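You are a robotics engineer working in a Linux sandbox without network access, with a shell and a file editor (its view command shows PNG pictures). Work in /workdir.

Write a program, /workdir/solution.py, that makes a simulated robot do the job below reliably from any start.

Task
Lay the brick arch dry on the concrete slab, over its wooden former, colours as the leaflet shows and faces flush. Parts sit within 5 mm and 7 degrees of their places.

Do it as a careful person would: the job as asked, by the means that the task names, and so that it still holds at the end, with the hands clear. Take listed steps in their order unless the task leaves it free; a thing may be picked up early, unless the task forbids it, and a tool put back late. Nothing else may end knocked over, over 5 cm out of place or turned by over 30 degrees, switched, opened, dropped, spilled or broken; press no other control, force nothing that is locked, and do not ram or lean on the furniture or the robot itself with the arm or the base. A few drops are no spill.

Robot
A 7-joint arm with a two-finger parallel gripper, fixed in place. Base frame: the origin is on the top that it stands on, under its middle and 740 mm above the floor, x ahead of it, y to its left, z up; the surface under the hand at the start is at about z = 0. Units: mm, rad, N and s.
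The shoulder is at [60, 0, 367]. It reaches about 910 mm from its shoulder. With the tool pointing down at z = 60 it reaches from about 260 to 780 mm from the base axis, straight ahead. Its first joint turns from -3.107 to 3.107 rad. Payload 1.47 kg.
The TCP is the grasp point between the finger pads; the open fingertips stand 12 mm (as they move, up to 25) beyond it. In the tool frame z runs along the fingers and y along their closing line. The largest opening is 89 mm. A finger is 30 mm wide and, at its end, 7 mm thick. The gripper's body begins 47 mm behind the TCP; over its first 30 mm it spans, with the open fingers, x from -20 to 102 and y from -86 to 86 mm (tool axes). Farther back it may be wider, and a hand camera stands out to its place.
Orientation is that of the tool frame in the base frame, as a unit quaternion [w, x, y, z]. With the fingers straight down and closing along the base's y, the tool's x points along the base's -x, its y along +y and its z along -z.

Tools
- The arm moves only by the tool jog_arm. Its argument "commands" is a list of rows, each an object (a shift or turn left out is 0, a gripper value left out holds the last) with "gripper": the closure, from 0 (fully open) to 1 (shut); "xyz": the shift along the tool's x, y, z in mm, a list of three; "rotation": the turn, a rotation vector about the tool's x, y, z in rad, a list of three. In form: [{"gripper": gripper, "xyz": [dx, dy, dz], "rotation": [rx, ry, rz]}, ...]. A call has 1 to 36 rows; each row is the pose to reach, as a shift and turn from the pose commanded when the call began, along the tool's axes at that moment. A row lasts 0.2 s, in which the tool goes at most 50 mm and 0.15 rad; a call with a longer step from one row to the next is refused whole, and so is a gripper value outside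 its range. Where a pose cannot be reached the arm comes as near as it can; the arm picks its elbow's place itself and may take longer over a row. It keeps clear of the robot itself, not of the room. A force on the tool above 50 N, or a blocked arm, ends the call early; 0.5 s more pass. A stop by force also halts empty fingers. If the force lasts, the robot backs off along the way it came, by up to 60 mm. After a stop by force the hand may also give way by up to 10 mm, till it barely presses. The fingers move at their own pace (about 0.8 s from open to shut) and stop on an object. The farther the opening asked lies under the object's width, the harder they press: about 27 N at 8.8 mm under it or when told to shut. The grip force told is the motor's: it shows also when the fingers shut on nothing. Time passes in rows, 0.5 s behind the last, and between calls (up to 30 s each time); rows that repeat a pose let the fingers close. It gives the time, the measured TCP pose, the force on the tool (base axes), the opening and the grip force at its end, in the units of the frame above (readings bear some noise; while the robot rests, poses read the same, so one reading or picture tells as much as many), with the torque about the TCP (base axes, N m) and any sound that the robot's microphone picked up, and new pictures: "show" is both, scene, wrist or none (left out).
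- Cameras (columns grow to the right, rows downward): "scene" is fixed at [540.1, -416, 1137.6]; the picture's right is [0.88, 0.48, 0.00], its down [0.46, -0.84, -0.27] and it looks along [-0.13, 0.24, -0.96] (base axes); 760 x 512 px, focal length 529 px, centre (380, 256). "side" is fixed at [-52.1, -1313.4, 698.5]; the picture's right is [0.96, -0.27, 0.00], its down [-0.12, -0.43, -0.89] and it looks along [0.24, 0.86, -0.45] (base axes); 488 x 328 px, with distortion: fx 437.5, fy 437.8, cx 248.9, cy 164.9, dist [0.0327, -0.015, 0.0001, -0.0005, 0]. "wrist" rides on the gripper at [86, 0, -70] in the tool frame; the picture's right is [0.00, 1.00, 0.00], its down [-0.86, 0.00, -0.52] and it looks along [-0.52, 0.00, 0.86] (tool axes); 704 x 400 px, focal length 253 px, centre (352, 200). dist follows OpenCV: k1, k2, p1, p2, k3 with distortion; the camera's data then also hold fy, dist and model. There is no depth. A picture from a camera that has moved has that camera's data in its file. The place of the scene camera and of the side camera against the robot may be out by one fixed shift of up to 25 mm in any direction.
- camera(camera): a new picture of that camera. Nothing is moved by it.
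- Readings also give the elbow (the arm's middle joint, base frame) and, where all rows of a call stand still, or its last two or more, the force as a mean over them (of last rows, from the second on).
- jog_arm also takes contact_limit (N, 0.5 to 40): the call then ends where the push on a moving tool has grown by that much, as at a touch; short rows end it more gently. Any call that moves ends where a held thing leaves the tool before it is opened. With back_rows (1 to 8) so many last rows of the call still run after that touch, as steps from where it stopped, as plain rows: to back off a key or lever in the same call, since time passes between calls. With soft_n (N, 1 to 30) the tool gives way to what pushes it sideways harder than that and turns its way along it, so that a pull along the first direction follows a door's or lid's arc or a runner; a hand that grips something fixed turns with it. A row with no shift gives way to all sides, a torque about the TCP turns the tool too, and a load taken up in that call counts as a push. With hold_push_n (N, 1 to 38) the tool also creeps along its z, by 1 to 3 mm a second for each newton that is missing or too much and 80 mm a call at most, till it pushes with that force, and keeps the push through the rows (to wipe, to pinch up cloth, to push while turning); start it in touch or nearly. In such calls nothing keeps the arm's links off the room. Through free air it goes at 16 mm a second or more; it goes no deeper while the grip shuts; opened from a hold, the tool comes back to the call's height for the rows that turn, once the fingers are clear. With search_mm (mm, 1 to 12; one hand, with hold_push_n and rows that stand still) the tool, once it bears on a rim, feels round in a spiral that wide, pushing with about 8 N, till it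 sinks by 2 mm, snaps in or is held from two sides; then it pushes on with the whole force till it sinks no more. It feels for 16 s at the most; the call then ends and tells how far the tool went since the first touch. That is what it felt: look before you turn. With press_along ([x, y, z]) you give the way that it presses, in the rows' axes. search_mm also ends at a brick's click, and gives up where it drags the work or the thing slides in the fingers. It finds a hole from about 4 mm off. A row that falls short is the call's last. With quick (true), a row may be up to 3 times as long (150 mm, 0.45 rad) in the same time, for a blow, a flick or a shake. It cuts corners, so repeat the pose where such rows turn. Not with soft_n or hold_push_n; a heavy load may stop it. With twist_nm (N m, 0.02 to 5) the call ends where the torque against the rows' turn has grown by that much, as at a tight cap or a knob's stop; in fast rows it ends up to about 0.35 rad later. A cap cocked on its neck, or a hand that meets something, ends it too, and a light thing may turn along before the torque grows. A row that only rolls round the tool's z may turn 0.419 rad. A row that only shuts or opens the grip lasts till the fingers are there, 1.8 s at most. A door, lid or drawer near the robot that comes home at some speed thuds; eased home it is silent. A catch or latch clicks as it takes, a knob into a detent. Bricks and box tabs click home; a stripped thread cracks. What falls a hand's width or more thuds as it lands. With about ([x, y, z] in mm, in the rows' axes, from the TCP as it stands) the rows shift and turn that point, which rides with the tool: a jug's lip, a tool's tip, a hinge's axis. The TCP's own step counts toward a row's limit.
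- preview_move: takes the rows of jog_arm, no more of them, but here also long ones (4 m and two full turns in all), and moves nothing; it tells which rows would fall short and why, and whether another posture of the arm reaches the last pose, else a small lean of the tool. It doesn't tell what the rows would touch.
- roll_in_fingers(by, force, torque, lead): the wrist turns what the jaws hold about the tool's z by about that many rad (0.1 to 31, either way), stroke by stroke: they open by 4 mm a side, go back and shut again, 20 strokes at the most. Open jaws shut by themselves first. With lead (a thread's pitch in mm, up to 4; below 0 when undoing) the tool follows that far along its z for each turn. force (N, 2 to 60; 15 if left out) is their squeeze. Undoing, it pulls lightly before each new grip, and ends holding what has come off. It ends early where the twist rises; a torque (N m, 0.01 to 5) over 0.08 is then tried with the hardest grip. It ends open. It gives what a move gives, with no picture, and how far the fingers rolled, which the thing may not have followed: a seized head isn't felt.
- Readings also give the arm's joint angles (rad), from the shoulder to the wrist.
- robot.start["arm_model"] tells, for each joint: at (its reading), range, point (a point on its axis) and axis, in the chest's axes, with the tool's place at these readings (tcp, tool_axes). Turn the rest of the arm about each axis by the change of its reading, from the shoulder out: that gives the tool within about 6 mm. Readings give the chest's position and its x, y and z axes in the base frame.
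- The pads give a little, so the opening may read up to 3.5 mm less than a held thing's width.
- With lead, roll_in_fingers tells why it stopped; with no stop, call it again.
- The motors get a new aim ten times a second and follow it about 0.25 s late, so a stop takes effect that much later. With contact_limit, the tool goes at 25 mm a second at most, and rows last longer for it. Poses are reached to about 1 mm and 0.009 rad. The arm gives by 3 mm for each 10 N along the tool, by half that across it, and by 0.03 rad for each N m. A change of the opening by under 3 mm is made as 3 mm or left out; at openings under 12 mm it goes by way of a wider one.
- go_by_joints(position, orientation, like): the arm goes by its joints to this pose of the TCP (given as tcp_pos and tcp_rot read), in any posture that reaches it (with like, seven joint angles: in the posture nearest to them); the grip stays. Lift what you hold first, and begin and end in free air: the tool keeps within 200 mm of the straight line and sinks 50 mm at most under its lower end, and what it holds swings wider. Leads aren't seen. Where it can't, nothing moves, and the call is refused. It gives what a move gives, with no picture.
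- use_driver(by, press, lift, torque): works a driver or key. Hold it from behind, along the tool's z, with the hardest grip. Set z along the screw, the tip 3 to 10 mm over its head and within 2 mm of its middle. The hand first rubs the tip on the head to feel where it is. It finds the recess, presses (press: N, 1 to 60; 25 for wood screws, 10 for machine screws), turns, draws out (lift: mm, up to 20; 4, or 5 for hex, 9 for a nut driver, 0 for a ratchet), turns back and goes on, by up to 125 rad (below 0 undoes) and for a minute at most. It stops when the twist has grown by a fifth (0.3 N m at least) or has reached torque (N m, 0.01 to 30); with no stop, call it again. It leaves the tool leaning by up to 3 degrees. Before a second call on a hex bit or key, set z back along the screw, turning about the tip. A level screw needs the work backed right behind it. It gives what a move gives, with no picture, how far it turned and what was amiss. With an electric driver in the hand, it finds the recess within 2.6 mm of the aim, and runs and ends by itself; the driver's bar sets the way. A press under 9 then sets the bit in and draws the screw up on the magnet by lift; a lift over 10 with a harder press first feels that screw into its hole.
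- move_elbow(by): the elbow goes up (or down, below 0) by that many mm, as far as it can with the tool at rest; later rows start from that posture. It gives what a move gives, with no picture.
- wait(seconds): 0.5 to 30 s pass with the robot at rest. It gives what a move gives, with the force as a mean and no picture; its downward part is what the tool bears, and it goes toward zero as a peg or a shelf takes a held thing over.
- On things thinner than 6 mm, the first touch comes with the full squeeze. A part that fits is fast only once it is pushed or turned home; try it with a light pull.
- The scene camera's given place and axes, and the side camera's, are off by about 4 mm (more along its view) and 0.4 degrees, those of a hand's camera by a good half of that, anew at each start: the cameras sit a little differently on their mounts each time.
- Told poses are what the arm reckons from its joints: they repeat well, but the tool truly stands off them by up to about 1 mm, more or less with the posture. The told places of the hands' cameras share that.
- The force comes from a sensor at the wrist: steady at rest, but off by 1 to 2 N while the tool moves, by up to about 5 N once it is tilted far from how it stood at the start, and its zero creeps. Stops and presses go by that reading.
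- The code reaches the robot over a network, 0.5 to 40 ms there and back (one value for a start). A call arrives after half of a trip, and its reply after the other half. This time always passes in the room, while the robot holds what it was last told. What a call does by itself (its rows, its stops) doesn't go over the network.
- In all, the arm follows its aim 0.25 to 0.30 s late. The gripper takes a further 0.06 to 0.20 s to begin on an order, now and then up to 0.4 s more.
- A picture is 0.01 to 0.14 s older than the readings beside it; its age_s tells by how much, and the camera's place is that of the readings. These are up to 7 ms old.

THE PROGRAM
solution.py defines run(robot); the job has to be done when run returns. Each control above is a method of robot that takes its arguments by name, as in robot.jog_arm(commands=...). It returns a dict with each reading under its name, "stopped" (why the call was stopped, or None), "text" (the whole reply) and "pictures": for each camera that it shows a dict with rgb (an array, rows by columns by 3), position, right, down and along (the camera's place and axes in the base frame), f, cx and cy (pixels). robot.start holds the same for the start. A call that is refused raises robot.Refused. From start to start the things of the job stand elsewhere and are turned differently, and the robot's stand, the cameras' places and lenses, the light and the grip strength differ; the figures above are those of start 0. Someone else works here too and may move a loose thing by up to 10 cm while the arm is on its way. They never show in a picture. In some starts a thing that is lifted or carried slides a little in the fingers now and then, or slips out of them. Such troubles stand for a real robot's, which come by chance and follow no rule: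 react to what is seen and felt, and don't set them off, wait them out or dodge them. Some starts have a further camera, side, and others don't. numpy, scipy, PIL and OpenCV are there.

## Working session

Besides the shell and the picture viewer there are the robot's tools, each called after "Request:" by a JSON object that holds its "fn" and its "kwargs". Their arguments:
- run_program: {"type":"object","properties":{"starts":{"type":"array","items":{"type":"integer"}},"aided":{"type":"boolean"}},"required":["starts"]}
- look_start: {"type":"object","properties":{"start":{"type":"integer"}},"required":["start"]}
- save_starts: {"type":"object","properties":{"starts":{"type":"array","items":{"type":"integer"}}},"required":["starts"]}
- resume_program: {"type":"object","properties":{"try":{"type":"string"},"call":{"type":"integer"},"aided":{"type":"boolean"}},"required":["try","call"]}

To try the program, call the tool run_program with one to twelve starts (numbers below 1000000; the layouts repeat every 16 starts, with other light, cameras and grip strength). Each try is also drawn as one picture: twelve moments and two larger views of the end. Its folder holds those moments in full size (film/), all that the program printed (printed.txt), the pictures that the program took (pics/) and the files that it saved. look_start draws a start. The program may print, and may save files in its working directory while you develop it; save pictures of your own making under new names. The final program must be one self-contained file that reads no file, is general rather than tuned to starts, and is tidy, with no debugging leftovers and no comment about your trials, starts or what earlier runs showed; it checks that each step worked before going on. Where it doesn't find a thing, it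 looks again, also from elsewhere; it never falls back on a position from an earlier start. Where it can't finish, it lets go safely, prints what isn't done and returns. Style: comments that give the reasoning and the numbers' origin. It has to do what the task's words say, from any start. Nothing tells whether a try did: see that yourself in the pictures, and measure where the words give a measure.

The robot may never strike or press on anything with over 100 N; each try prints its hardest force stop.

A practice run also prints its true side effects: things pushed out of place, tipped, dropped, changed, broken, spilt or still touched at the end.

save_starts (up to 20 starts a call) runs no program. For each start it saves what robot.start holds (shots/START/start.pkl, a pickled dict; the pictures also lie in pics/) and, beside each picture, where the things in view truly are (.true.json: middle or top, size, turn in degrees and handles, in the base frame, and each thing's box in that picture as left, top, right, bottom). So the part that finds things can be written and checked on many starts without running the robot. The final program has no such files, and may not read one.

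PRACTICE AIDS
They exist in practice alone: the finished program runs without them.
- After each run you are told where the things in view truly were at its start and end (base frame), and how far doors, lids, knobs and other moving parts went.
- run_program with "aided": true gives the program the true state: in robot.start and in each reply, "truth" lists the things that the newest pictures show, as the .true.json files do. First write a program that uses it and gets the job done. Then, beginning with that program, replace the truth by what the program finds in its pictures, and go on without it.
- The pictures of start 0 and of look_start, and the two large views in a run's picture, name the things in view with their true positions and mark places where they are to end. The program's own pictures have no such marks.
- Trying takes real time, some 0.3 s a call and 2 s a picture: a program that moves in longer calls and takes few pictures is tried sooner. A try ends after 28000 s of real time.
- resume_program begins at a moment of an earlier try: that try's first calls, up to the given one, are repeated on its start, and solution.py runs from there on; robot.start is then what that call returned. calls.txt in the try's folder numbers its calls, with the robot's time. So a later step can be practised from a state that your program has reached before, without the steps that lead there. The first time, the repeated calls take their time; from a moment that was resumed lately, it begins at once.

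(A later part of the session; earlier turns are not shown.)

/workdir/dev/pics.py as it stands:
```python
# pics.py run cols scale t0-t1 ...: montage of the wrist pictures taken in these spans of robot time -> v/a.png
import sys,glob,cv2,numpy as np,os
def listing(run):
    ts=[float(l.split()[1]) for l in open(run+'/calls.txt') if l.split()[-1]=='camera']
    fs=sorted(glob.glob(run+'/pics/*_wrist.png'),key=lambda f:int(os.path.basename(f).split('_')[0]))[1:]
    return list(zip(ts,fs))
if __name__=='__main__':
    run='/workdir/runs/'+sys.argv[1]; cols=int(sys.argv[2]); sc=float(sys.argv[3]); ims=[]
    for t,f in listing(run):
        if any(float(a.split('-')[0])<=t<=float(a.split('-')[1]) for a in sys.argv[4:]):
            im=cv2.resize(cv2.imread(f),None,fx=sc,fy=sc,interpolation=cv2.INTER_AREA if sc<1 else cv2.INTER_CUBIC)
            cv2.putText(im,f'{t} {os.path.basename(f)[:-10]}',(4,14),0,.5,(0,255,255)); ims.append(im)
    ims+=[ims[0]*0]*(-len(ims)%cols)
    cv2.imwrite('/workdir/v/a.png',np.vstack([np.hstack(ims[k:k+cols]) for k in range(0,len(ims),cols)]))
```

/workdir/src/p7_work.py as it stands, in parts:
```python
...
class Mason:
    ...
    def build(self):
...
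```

Request:
{"fn": "run_program", "kwargs": {"starts": [0,1,2,3,4,5]}}

```text
start 0: the program ran to its end; ended at 1442 s after 1069 calls; force stops 0; side effects: none; picture: runs/012_start0/film.png
truly, at the start (base frame, mm): wooden former middle [22.0, -223.0, 87.0], turned 28.0 degrees; red straight brick middle [421.0, -181.0, 15.0], turned 173.0 degrees; red straight brick middle [549.0, -134.0, 15.0], turned -86.0 degrees; beige straight brick middle [252.0, -405.0, 15.0], turned -64.0 degrees; beige straight brick middle [625.0, -41.0, 15.0], turned 117.0 degrees; red straight brick middle [145.0, -539.0, 15.0], turned 143.0 degrees; red straight brick middle [689.0, 100.0, 15.0], turned 25.0 degrees; beige wedge brick middle [286.0, -284.0, 20.0], turned 14.0 degrees; beige wedge brick middle [585.0, 115.0, 20.0], turned 42.0 degrees; red wedge brick middle [171.0, -319.0, 20.0], turned 50.0 degrees; red wedge brick middle [644.0, 210.0, 20.0], turned 34.0 degrees; beige wedge brick middle [-45.0, -370.0, 33.0], turned -78.0 degrees; beige wedge brick middle [586.0, 306.0, 33.0], turned 108.0 degrees; red wedge brick middle [339.0, 93.0, 33.0], turned 160.0 degrees; red wedge brick middle [408.0, 173.0, 33.0], turned -48.0 degrees; grey keystone middle [512.0, 153.0, 42.0], turned 148.0 degrees
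truly, at the end (base frame, mm): wooden former middle [365.0, -67.0, 109.0], turned 45.0 degrees; red straight brick middle [451.0, 18.0, 97.0], turned -135.0 degrees; red straight brick middle [278.0, -154.0, 97.0], turned -135.0 degrees; beige straight brick middle [279.0, -153.0, 67.0], turned -135.0 degrees; beige straight brick middle [451.0, 18.0, 67.0], turned -135.0 degrees; red straight brick middle [278.0, -155.0, 37.0], turned 45.0 degrees; red straight brick middle [451.0, 18.0, 37.0], turned 45.0 degrees; beige wedge brick middle [448.0, 16.0, 132.0], turned -135.0 degrees; beige wedge brick middle [281.0, -151.0, 132.0], turned -135.0 degrees; red wedge brick middle [438.0, 5.0, 170.0], turned -135.0 degrees; red wedge brick middle [292.0, -140.0, 170.0], turned -135.0 degrees; beige wedge brick middle [-187.0, -301.0, 33.0], turned -175.0 degrees; beige wedge brick middle [-112.0, -427.0, 33.0], turned -66.0 degrees; red wedge brick middle [587.0, 199.0, 33.0], turned 66.0 degrees; red wedge brick middle [-11.0, -378.0, 33.0], turned -56.0 degrees; grey keystone middle [163.0, -375.0, 42.0], turned 60.0 degrees
Not done: DEV time limit

start 1: the program ran to its end; ended at 711 s after 514 calls; force stops 0; side effects: none; picture: runs/012_start1/film.png
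truly, at the start (base frame, mm): wooden former middle [197.0, -271.0, 87.0], turned 84.0 degrees; red straight brick middle [510.0, 138.0, 15.0], turned -74.0 degrees; red straight brick middle [419.0, 160.0, 15.0], turned -62.0 degrees; beige straight brick middle [458.0, 23.0, 15.0], turned 64.0 degrees; beige straight brick middle [477.0, 393.0, 15.0], turned -82.0 degrees; red straight brick middle [462.0, -167.0, 15.0], turned -68.0 degrees; red straight brick middle [438.0, 256.0, 15.0], turned -33.0 degrees; beige wedge brick middle [315.0, -133.0, 20.0], turned 85.0 degrees; beige wedge brick middle [299.0, 403.0, 20.0], turned 73.0 degrees; red wedge brick middle [302.0, -262.0, 20.0], turned 106.0 degrees; red wedge brick middle [297.0, 510.0, 20.0], turned 57.0 degrees; beige wedge brick middle [476.0, -291.0, 33.0], turned -60.0 degrees; beige wedge brick middle [393.0, 477.0, 33.0], turned 148.0 degrees; red wedge brick middle [197.0, 511.0, 33.0], turned 25.0 degrees; red wedge brick middle [177.0, 424.0, 33.0], turned 84.0 degrees; grey keystone middle [170.0, 337.0, 42.0], turned 73.0 degrees
truly, at the end (base frame, mm): wooden former middle [305.0, 111.0, 109.0], turned -90.0 degrees; red straight brick middle [306.0, -12.0, 97.0], turned -90.0 degrees; red straight brick middle [306.0, 231.0, 97.0], turned -90.0 degrees; beige straight brick middle [306.0, 231.0, 67.0], turned -90.0 degrees; beige straight brick middle [306.0, -11.0, 67.0], turned -90.0 degrees; red straight brick middle [306.0, -11.0, 37.0], turned 90.0 degrees; red straight brick middle [306.0, 231.0, 37.0], turned 90.0 degrees; beige wedge brick middle [305.0, 228.0, 132.0], turned -90.0 degrees; beige wedge brick middle [306.0, -7.0, 132.0], turned -90.0 degrees; red wedge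 brick middle [306.0, 8.0, 170.0], turned 90.0 degrees; red wedge brick middle [306.0, 213.0, 170.0], turned 90.0 degrees; beige wedge brick middle [306.0, 187.0, 202.0], turned 90.0 degrees; beige wedge brick middle [307.0, 34.0, 202.0], turned 90.0 degrees; red wedge brick middle [306.0, 151.0, 223.0], turned 90.0 degrees; red wedge brick middle [306.0, 69.0, 222.0], turned -90.0 degrees; grey keystone middle [306.0, 111.0, 239.0], turned 91.0 degrees

start 2: the program ran to its end; ended at 1369 s after 1033 calls; force stops 0; side effects: none; picture: runs/012_start2/film.png
truly, at the start (base frame, mm): wooden former middle [75.0, -212.0, 87.0], turned -24.0 degrees; red straight brick middle [490.0, 121.0, 15.0], turned -125.0 degrees; red straight brick middle [487.0, 217.0, 15.0], turned -83.0 degrees; beige straight brick middle [491.0, 18.0, 15.0], turned 9.0 degrees; beige straight brick middle [449.0, 325.0, 15.0], turned 105.0 degrees; red straight brick middle [410.0, -100.0, 15.0], turned 153.0 degrees; red straight brick middle [423.0, 420.0, 15.0], turned 108.0 degrees; beige wedge brick middle [220.0, -115.0, 20.0], turned 79.0 degrees; beige wedge brick middle [272.0, 406.0, 20.0], turned 110.0 degrees; red wedge brick middle [320.0, -173.0, 20.0], turned 76.0 degrees; red wedge brick middle [269.0, 534.0, 20.0], turned 58.0 degrees; beige wedge brick middle [402.0, -215.0, 33.0], turned 90.0 degrees; beige wedge brick middle [392.0, 228.0, 33.0], turned -23.0 degrees; red wedge brick middle [177.0, 350.0, 33.0], turned -165.0 degrees; red wedge brick middle [268.0, 714.0, 33.0], turned -152.0 degrees; grey keystone middle [440.0, 601.0, 42.0], turned 54.0 degrees
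truly, at the end (base frame, mm): wooden former middle [304.0, 160.0, 109.0], turned 90.0 degrees; red straight brick middle [304.0, 282.0, 37.0], turned -90.0 degrees; red straight brick middle [304.0, 39.0, 97.0], turned -90.0 degrees; beige straight brick middle [305.0, 282.0, 67.0], turned 90.0 degrees; beige straight brick middle [304.0, 39.0, 67.0], turned -89.0 degrees; red straight brick middle [304.0, 281.0, 97.0], turned -90.0 degrees; red straight brick middle [305.0, 39.0, 37.0], turned -90.0 degrees; beige wedge brick middle [304.0, 84.0, 202.0], turned 90.0 degrees; beige wedge brick middle [304.0, 277.0, 132.0], turned 90.0 degrees; red wedge brick middle [304.0, 58.0, 170.0], turned 90.0 degrees; red wedge brick middle [305.0, 263.0, 171.0], turned 90.0 degrees; beige wedge brick middle [304.0, 42.0, 132.0], turned -90.0 degrees; beige wedge brick middle [304.0, 237.0, 202.0], turned -90.0 degrees; red wedge brick middle [303.0, 201.0, 222.0], turned 90.0 degrees; red wedge brick middle [304.0, 119.0, 222.0], turned 90.0 degrees; grey keystone middle [-1.0, -388.0, 42.0], turned 126.0 degrees
Not done: DEV time limit

start 3: the program ran to its end; ended at 1150 s after 842 calls; force stops 0; side effects: none; picture: runs/012_start3/film.png
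truly, at the start (base frame, mm): wooden former middle [163.0, -195.0, 87.0], turned 40.0 degrees; red straight brick middle [445.0, -152.0, 15.0], turned -48.0 degrees; red straight brick middle [509.0, -49.0, 15.0], turned -141.0 degrees; beige straight brick middle [433.0, -270.0, 15.0], turned 156.0 degrees; beige straight brick middle [650.0, 54.0, 15.0], turned 151.0 degrees; red straight brick middle [298.0, -279.0, 15.0], turned -135.0 degrees; red straight brick middle [615.0, -103.0, 15.0], turned 47.0 degrees; beige wedge brick middle [258.0, -204.0, 20.0], turned 43.0 degrees; beige wedge brick middle [564.0, 215.0, 20.0], turned 78.0 degrees; red wedge brick middle [201.0, -329.0, 20.0], turned 30.0 degrees; red wedge brick middle [674.0, 260.0, 20.0], turned 37.0 degrees; beige wedge brick middle [280.0, -409.0, 33.0], turned -19.0 degrees; beige wedge brick middle [797.0, 203.0, 33.0], turned 48.0 degrees; red wedge brick middle [330.0, 119.0, 33.0], turned -55.0 degrees; red wedge brick middle [384.0, 195.0, 33.0], turned 142.0 degrees; grey keystone middle [793.0, 87.0, 42.0], turned -114.0 degrees
truly, at the end (base frame, mm): wooden former middle [435.0, 4.0, 109.0], turned -135.0 degrees; red straight brick middle [521.0, 90.0, 37.0], turned 45.0 degrees; red straight brick middle [349.0, -82.0, 97.0], turned -135.0 degrees; beige straight brick middle [521.0, 90.0, 67.0], turned 45.0 degrees; beige straight brick middle [349.0, -82.0, 67.0], turned 45.0 degrees; red straight brick middle [521.0, 90.0, 97.0], turned -135.0 degrees; red straight brick middle [348.0, -82.0, 37.0], turned 45.0 degrees; beige wedge brick middle [518.0, 87.0, 132.0], turned -135.0 degrees; beige wedge brick middle [634.0, -28.0, 20.0], turned 88.0 degrees; red wedge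 brick middle [685.0, 253.0, 20.0], turned 66.0 degrees; red wedge brick middle [357.0, -303.0, 20.0], turned 45.0 degrees; beige wedge brick middle [84.0, -426.0, 33.0], turned 4.0 degrees; beige wedge brick middle [285.0, 173.0, 33.0], turned 128.0 degrees; red wedge brick middle [108.0, -301.0, 33.0], turned 9.0 degrees; red wedge brick middle [260.0, -326.0, 33.0], turned -149.0 degrees; grey keystone middle [188.0, -476.0, 42.0], turned 150.0 degrees
Not done: a red straight brick is nowhere to be seen

start 4: the program ran to its end; ended at 80 s after 51 calls; force stops 0; side effects: none; picture: runs/012_start4/film.png
truly, at the start (base frame, mm): wooden former middle [211.0, -198.0, 50.0], turned 43.0 degrees; red straight brick middle [575.0, -74.0, 15.0], turned 51.0 degrees; red straight brick middle [430.0, -204.0, 15.0], turned 103.0 degrees; beige straight brick middle [312.0, 64.0, 15.0], turned 45.0 degrees; beige straight brick middle [697.0, -11.0, 15.0], turned 131.0 degrees; red straight brick middle [196.0, -366.0, 15.0], turned -148.0 degrees; red straight brick middle [758.0, 70.0, 15.0], turned -2.0 degrees; beige wedge brick middle [304.0, -231.0, 20.0], turned 57.0 degrees; beige wedge brick middle [587.0, 222.0, 20.0], turned 50.0 degrees; red wedge brick middle [143.0, -305.0, 20.0], turned 48.0 degrees; red wedge brick middle [688.0, 334.0, 20.0], turned 60.0 degrees; beige wedge brick middle [260.0, -446.0, 33.0], turned 172.0 degrees; beige wedge brick middle [695.0, 150.0, 33.0], turned 12.0 degrees; red wedge brick middle [529.0, 306.0, 33.0], turned -148.0 degrees; red wedge brick middle [318.0, 177.0, 33.0], turned 176.0 degrees; grey keystone middle [696.0, 468.0, 42.0], turned -47.0 degrees
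truly, at the end (base frame, mm): wooden former middle [168.0, -146.0, 22.0], turned 43.0 degrees; red straight brick middle [575.0, -74.0, 15.0], turned 51.0 degrees; red straight brick middle [430.0, -204.0, 15.0], turned 103.0 degrees; beige straight brick middle [312.0, 64.0, 15.0], turned 45.0 degrees; beige straight brick middle [697.0, -11.0, 15.0], turned 131.0 degrees; red straight brick middle [196.0, -366.0, 15.0], turned -148.0 degrees; red straight brick middle [758.0, 70.0, 15.0], turned -2.0 degrees; beige wedge brick middle [304.0, -231.0, 20.0], turned 57.0 degrees; beige wedge brick middle [587.0, 222.0, 20.0], turned 50.0 degrees; red wedge brick middle [143.0, -305.0, 20.0], turned 48.0 degrees; red wedge brick middle [688.0, 334.0, 20.0], turned 60.0 degrees; beige wedge brick middle [260.0, -446.0, 33.0], turned 172.0 degrees; beige wedge brick middle [695.0, 150.0, 33.0], turned 12.0 degrees; red wedge brick middle [529.0, 306.0, 33.0], turned -148.0 degrees; red wedge brick middle [318.0, 177.0, 33.0], turned 176.0 degrees; grey keystone middle [696.0, 468.0, 42.0], turned -47.0 degrees
Not done: there is no way to bring a wooden former

start 5: the program ran to its end; ended at 1396 s after 1044 calls; force stops 0; side effects: none; picture: runs/012_start5/film.png
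truly, at the start (base frame, mm): wooden former middle [67.0, -205.0, 87.0], turned 38.0 degrees; red straight brick middle [703.0, -6.0, 15.0], turned 172.0 degrees; red straight brick middle [370.0, -282.0, 15.0], turned 53.0 degrees; beige straight brick middle [509.0, -174.0, 15.0], turned -111.0 degrees; beige straight brick middle [593.0, -97.0, 15.0], turned 159.0 degrees; red straight brick middle [278.0, -383.0, 15.0], turned 179.0 degrees; red straight brick middle [351.0, 104.0, 15.0], turned 83.0 degrees; beige wedge brick middle [195.0, -249.0, 20.0], turned 37.0 degrees; beige wedge brick middle [521.0, 124.0, 20.0], turned 15.0 degrees; red wedge brick middle [77.0, -346.0, 20.0], turned 80.0 degrees; red wedge brick middle [608.0, 243.0, 20.0], turned 72.0 degrees; beige wedge brick middle [196.0, -465.0, 33.0], turned 109.0 degrees; beige wedge brick middle [802.0, 172.0, 33.0], turned 89.0 degrees; red wedge brick middle [762.0, 320.0, 33.0], turned 113.0 degrees; red wedge brick middle [682.0, 106.0, 33.0], turned -48.0 degrees; grey keystone middle [566.0, 18.0, 42.0], turned 151.0 degrees
truly, at the end (base frame, mm): wooden former middle [364.0, -67.0, 109.0], turned -135.0 degrees; red straight brick middle [419.0, -223.0, 25.0], turned 152.0 degrees; red straight brick middle [257.0, -404.0, 15.0], turned -109.0 degrees; beige straight brick middle [282.0, -157.0, 67.0], turned -135.0 degrees; beige straight brick middle [632.0, 270.0, 15.0], turned 70.0 degrees; red straight brick middle [450.0, 19.0, 37.0], turned 45.0 degrees; red straight brick middle [279.0, -153.0, 37.0], turned -135.0 degrees; beige wedge brick middle [10.0, -380.0, 20.0], turned -8.0 degrees; beige wedge brick middle [529.0, 128.0, 20.0], turned 26.0 degrees; red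 wedge brick middle [108.0, -478.0, 20.0], turned 51.0 degrees; red wedge brick middle [-144.0, -328.0, 20.0], turned -76.0 degrees; beige wedge brick middle [-295.0, -252.0, 20.0], turned 126.0 degrees; beige wedge brick middle [802.0, 172.0, 33.0], turned 89.0 degrees; red wedge brick middle [762.0, 320.0, 33.0], turned 113.0 degrees; red wedge brick middle [682.0, 106.0, 33.0], turned -48.0 degrees; grey keystone middle [566.0, 18.0, 42.0], turned 151.0 degrees
Not done: a beige straight brick lies in the way and cannot be taken
```

```bash
cd /workdir; python3 dev/summ.py '012*' 25
```

```text
012_start0 moves 35 real 1744 worst (4.5, 4.1) 15@609:slid 15@618:slid 15@627:slid 15@636:slid 15@662:aside 15@712:ARCH 15@712:doubt 10@743:aside 10@778:aside 10@815:aside 10@852:aside 10@885:aside 10@909:slid 10@919:slid 10@929:slid 10@938:slid 10@957:aside 10@978:slid 12@1054:slid 12@1062:slid 12@1070:slid 12@1079:slid 12@1102:aside 15@1229:slid 15@1262:ARCH 30
012_start1 moves 24 real 890 worst (2.7, 1.8) 6@295:doubt 6@307:cannot 6@328:aside 6@344:ARCH 6@360:MISHAP 6@363:gone 6@363:found16 6@363:no 6@363:no 6@363:no 6@363:no 6@363:no 6@363:no 14@657:slid 15@711:ARCH 15
012_start2 moves 28 real 1729 worst [] 0@84:REFUSED 0@84:MISHAP 0@89:REFUSED 0@89:MISHAP 5@281:slid 12@515:aside 12@538:slid 12@542:slid 12@546:slid 12@550:slid 12@577:aside 12@605:slid 15@721:slid 15@732:slid 15@742:slid 15@753:slid 15@779:aside 15@784:NO 15@784:MISHAP 15@811:slid 15@822:slid 15@832:slid 15@842:slid 15@869:aside 15@895:slid 54
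012_start3 moves 27 real 1372 worst (574.2, 140.7) 0@81:REFUSED 0@81:MISHAP 0@86:REFUSED 0@86:MISHAP 6@324:aside 6@347:slid 6@356:slid 6@365:slid 15@700:ARCH 15@700:doubt 5@739:aside 5@774:aside 5@813:aside 5@849:aside 5@889:aside 5@924:aside 5@959:aside 5@981:doubt 5@994:aside 5@1008:ARCH 5@1008:doubt 5@1008:found15 5@1027:found15 5@1057:found15 5@1071:found15 28
012_start4 moves 2 real 127 worst [] 0@80:found16 0@80:no 2
012_start5 moves 38 real 1615 worst (552.3, 102.2) 1@135:slide(3mm,3d,m0.96) 4@234:MISHAP 4@237:gone 4@237:found16 6@319:slid 6@323:slide(6mm,1d,m0.91) 7@349:NO 7@350:DROPPED 7@372:ARCH 7@372:found16 7@387:NO 7@388:DROPPED 7@408:ARCH 7@408:found16 11@561:DROPPED 11@583:ARCH 11@583:doubt 11@583:found15 11@602:found15 11@632:found15 11@646:doubt 11@646:found15 11@677:found15 11@699:ARCH 11@699:doubt 89
```

```bash
cd /workdir
for s in 0 2 3; do echo == $s; grep -B4 "outcome slid" runs/012_start$s/log.txt | grep -E "slid\?|held" | cut -c1-110 | head -12; done; grep -h "ARCH" runs/012_start[0123]/log.txt | cut -c1-230; grep -h -E "doubt|REFUSED" runs/012_start[0123]/log.txt | cut -c1-200
```

```text
== 0
  slid? [0.87 0.79] match 0.87
  slid? [6.72 6.98] match 0.76
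  slid? [0.71 0.79] match 0.93
  slid? [6.97 7.58] match 0.73
  slid? [0.49 0.61] match 0.88
  slid? [6.79 7.21] match 0.74
  slid? [0.59 0.62] match 0.89
  slid? [6.7  7.04] match 0.78
  slid? [0.23 0.15] match 0.92
  slid? [1.94 0.46] match 0.74
  slid? [0.19 0.69] match 0.93
  slid? [2.22 0.66] match 0.71
== 2
  slid? [0.76 0.98] match 0.96
  slid? [2.07 0.85] match 0.88
  held [-0.5  -0.16 -0.69] [-0.09  2.17  0.02] match 0.9
  slid? [0.19 2.12] match 0.97
  held [ 0.02 -0.01  0.02] [0.05 0.04 0.01] match 0.9
  slid? [0.21 2.17] match 0.97
  held [-0.  0. -0.] [-0.02  0.    0.01] match 0.9
  slid? [0.22 2.17] match 0.97
  held [-0. -0. -0.] [ 0.02 -0.02 -0.  ] match 0.9
  slid? [0.21 2.15] match 0.97
  slid? [0.07 0.04] match 0.96
  slid? [1.13 2.42] match 0.81
== 3
  slid? [0.48 1.29] match 0.93
  slid? [1.66 0.94] match 0.82
  slid? [0.34 1.04] match 0.93
  slid? [1.9  0.76] match 0.79
  slid? [0.34 1.03] match 0.93
  slid? [1.74 0.88] match 0.8
  ARCH [[0.6, 0.5], [0.2, 1.6], [2.9, 1.0], [1.2, 1.7], [1.5, 1.3], [1.1, 1.3], [4.8, 1.1], [2.1, 3.6], [1.4, 0.9], [0.7, 1.1], [0.9, 1.7], [0.8, 0.5], [1.3, 0.3], [1.5, 0.2], [0.8, 0.4], [1.5, 0.3]]
  ARCH [[0.4, 0.6], [1.3, 1.0], [3.3, 1.3], [1.1, 1.9], [0.9, 1.4], [4.3, 1.3], [4.5, 0.8], [4.3, 4.1], [1.6, 0.7], [0.7, 0.9], [0.9, 1.5], [1.0, 0.4], [1.0, 0.3], [1.5, 0.4], [1.1, 0.5], [1.7, 0.4]]
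  ARCH [[1.1, 0.3], [3.5, 1.3], [1.1, 0.9], [1.5, 0.8], [1.0, 0.6], [1.7, 1.0], [59.7, 0.9], [169.1, 5.3], [209.4, 16.7], [309.4, 25.6], [280.4, 60.2], [248.9, 40.3], [285.3, 43.3], [422.5, 21.0], [355.6, 20.9], [329.7, 17.1]]
  ARCH [[0.8, 0.2], [2.5, 1.1], [1.6, 1.1], [1.2, 1.3], [1.6, 0.7], [1.5, 0.7], [2.7, 1.8], [1.6, 0.6], [1.5, 0.4], [1.0, 1.0], [1.0, 0.5], [1.4, 0.3], [1.0, 0.3], [0.9, 0.1], [1.4, 0.6], [2.0, 0.5]]
  ARCH [[1.5, 0.3], [1.5, 1.8], [1.9, 2.6], [2.4, 1.5], [2.2, 0.5], [5.4, 0.5], [5.3, 0.7], [1.9, 0.8], [1.7, 0.7], [1.0, 0.4], [1.3, 1.2], [0.7, 0.5], [1.0, 0.5], [1.5, 0.5], [1.2, 0.4], [1.1, 0.7]]
  ARCH [[1.8, 0.3], [2.4, 2.2], [1.9, 2.2], [1.9, 1.0], [2.3, 1.2], [61.7, 2.2], [1.7, 0.8], [2.0, 0.6], [279.0, 110.0], [287.9, 140.7], [306.9, 61.5], [83.2, 40.2], [211.2, 120.2], [405.2, 60.0], [384.1, 24.5], [574.2, 75.4]]
  doubt red straight brick [ 281.08 -154.99  100.93] [0.   0.   0.29 0.67]
  doubt red straight brick [306.25  -9.79  36.2 ] [0.  0.4 0.  0.4]
  REFUSED [-0.56 -0.62  0.01  2.74 -0.1   1.07  1.74] [-1.31 -0.72  0.    2.9  -0.16  1.07  2.33] it found no way there; nothing moved
  REFUSED [-0.56 -0.68  0.01  2.6  -0.09  1.27  1.72] [-1.31 -0.72  0.    2.9  -0.16  1.07 -0.82] it found no way there; nothing moved
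  REFUSED [-0.78 -0.49 -0.01  2.63  0.06  1.03  1.15] [-1.3  -0.75  0.    2.93  0.18  1.04  1.05] it found no way there; nothing moved
  REFUSED [-0.78 -0.55 -0.02  2.49  0.05  1.23  1.16] [-1.3  -0.75  0.    2.93  0.18  1.04 -2.09] it found no way there; nothing moved
  doubt red straight brick [521.27  86.67 100.48] [0.   0.   0.33 0.63]
  doubt red straight brick [521.27  86.67 100.48] [0.   0.   0.27 0.6 ]
  doubt beige straight brick [520.49  88.69  67.27] [0.   0.   0.65 0.33]
```

```bash
cd /workdir; cat src/p7_work.py | sed -n 1,60p >/dev/null; python3 dev/pics.py 012_start0 3 0.6 600-610 690-712
```

```text
(no output)
```

View /workdir/v/a.png

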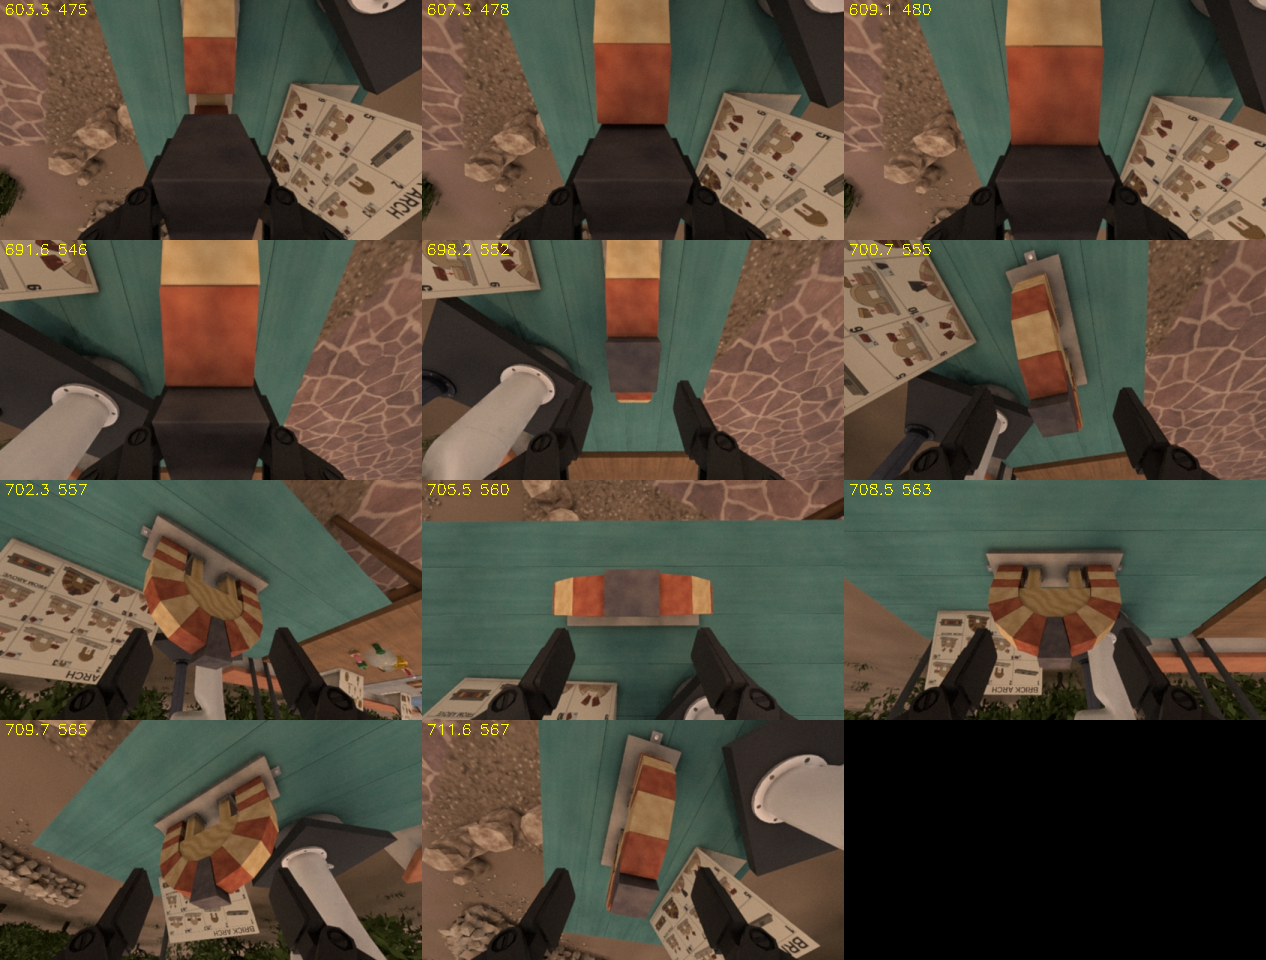

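```bash
cd /workdir; grep -v "^    jog" runs/012_start4/log.txt | cut -c1-170; echo; n=$(grep -n "DROPPED" runs/012_start5/log.txt | head -1 | cut -d: -f1); sed -n "$((n-8)),$((n+1))p" runs/012_start5/log.txt | cut -c1-250; echo;  grep -B3 DROPPED runs/012_start5/log.txt | grep -E "jog|DROP" | cut -c1-190 | tail -n +4 | head -24; python3 dev/pics.py 012_start4 2 0.9 60-66 75-81
```

```text
start 7174.92
slab [435.89   3.92  20.51] [ 0.   -0.    0.78] mount [ 2.35  0.21 -0.67] [-0.83  1.9   2.32] 17 leaflet [496.24 435.69  50.37] 0.9
found 16 missing
MOVE 0 wooden former [ 219.13 -207.79   51.31] -> [ -85. -301.   22.] cost 1.76 w 30.0 lean 3 20 real 7272.53
  refit wooden former [ 218.1  -209.53   50.73] moved [-1.04 -1.74 -0.59] 3.67 match 0.28 0.54 0.99 False
found 16 missing
MOVE 0 wooden former [ 179.88 -157.39   21.87] -> [ -85. -301.   22.] cost 1.87 w 30.0 lean 20 20 real 7296.35
  no way
end 7301.61 33.42

  refit beige wedge brick [ 192.08 -250.93   20.59] moved [-0.55  0.55 -0.34] 0.11 match 0.96 0.96 0.96 True
    jog 340.5 2 [ 188.6 -253.3   97.2] err [-0.19  0.09  0.04] 3.63 F [-0.2  0.3  0.3] w 68.4 elb 1 
    jog 343.8 5 [ 188.2 -252.8   32.2] err [-0.7   0.53  0.04] 6.73 F [-0.1  0.4  0.1] w 68.4 elb 1 
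    jog 344.9 1 [ 188.8 -253.3   32.4] err [ 0.25 -0.24  0.22] 3.51 F [0.4 1.5 1.3] w 50.1 elb 2 
    jog 346.9 7 [ 189.3 -253.8   82.5] err [ 0.4  -0.47  0.34] 3.63 F [-0.1  0.4 -2.5] w 50.1 elb 1 
    jog 349.0 8 [ 189.5 -253.7  250.2] err [ 0.4  -0.14  0.2 ] 1.82 F [-0.1  0.5 -0.2] w 35.7 elb 3 stopped in row 8: the held thing left the tool; the commanded pose is now the measured one
  NO ROUTE [461.59  29.39 170.26]
    jog 349.8 1 [ 189.6 -253.9  250. ] err [ 0.1 -0.2 -0.2] 0.0 F [-0.1  0.5 -0.1] w 35.7 elb 4 
  DROPPED [ 192.88 -251.59  238.18]
    jog 352.9 5 [ 189.2 -253.2  310.4] err [-0.35  0.6   0.3 ] 0.0 F [0.  0.5 0. ] w 35.7 elb 3 

    jog 387.3 8 [ 220.4 -334.7  239.1] err [  0.25  -0.09 -10.9 ] 0.32 F [-0.3  0.8  0.1] w 35.7 elb 7 stopped in row 6: the held thing left the tool; the commanded pose is now the measured 
    jog 388.1 1 [ 220.5 -334.9  239.2] err [ 0.1 -0.2  0.1] 0.0 F [0.  0.5 0.2] w 35.7 elb 6 
  DROPPED [ 223.54 -332.55  232.24]
    jog 557.9 1 [542.7 128.1  29.9] err [ 0.08 -0.2  -0.05] 3.01 F [0.2 0.  1.3] w 50.1 elb 1 
    jog 559.9 7 [542.6 128.7  80.4] err [0.16 0.3  0.2 ] 2.71 F [ 0.2  0.4 -0.1] w 35.7 elb 2 stopped in row 7: the held thing left the tool; the commanded pose is now the measured one
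    jog 560.7 1 [542.6 128.7  80.3] err [ 0.   0.  -0.1] 0.0 F [0.3 0.4 0. ] w 35.7 elb 2 
  DROPPED [524.08 124.21  71.15]
    jog 1070.8 5 [449.7  17.8 249.7] err [-0.18 -0.01 -0.3 ] 1.79 F [-0.1  0.  -1.8] w 50.1 elb 1 
    jog swing 1072.6 [ 422.4 -213.2  239.5] err [0.82 1.74 2.48] 14.91 jerr 0.26 w 35.7 the held thing left the tool; the commanded pose is now the measured one
    jog 1073.4 1 [ 422.5 -213.4  238.3] err [ 0.1 -0.2 -1.2] 2.46 F [0.1 0.  0.1] w 35.7 elb 3 
  DROPPED [ 422.62 -213.43  225.82]
```

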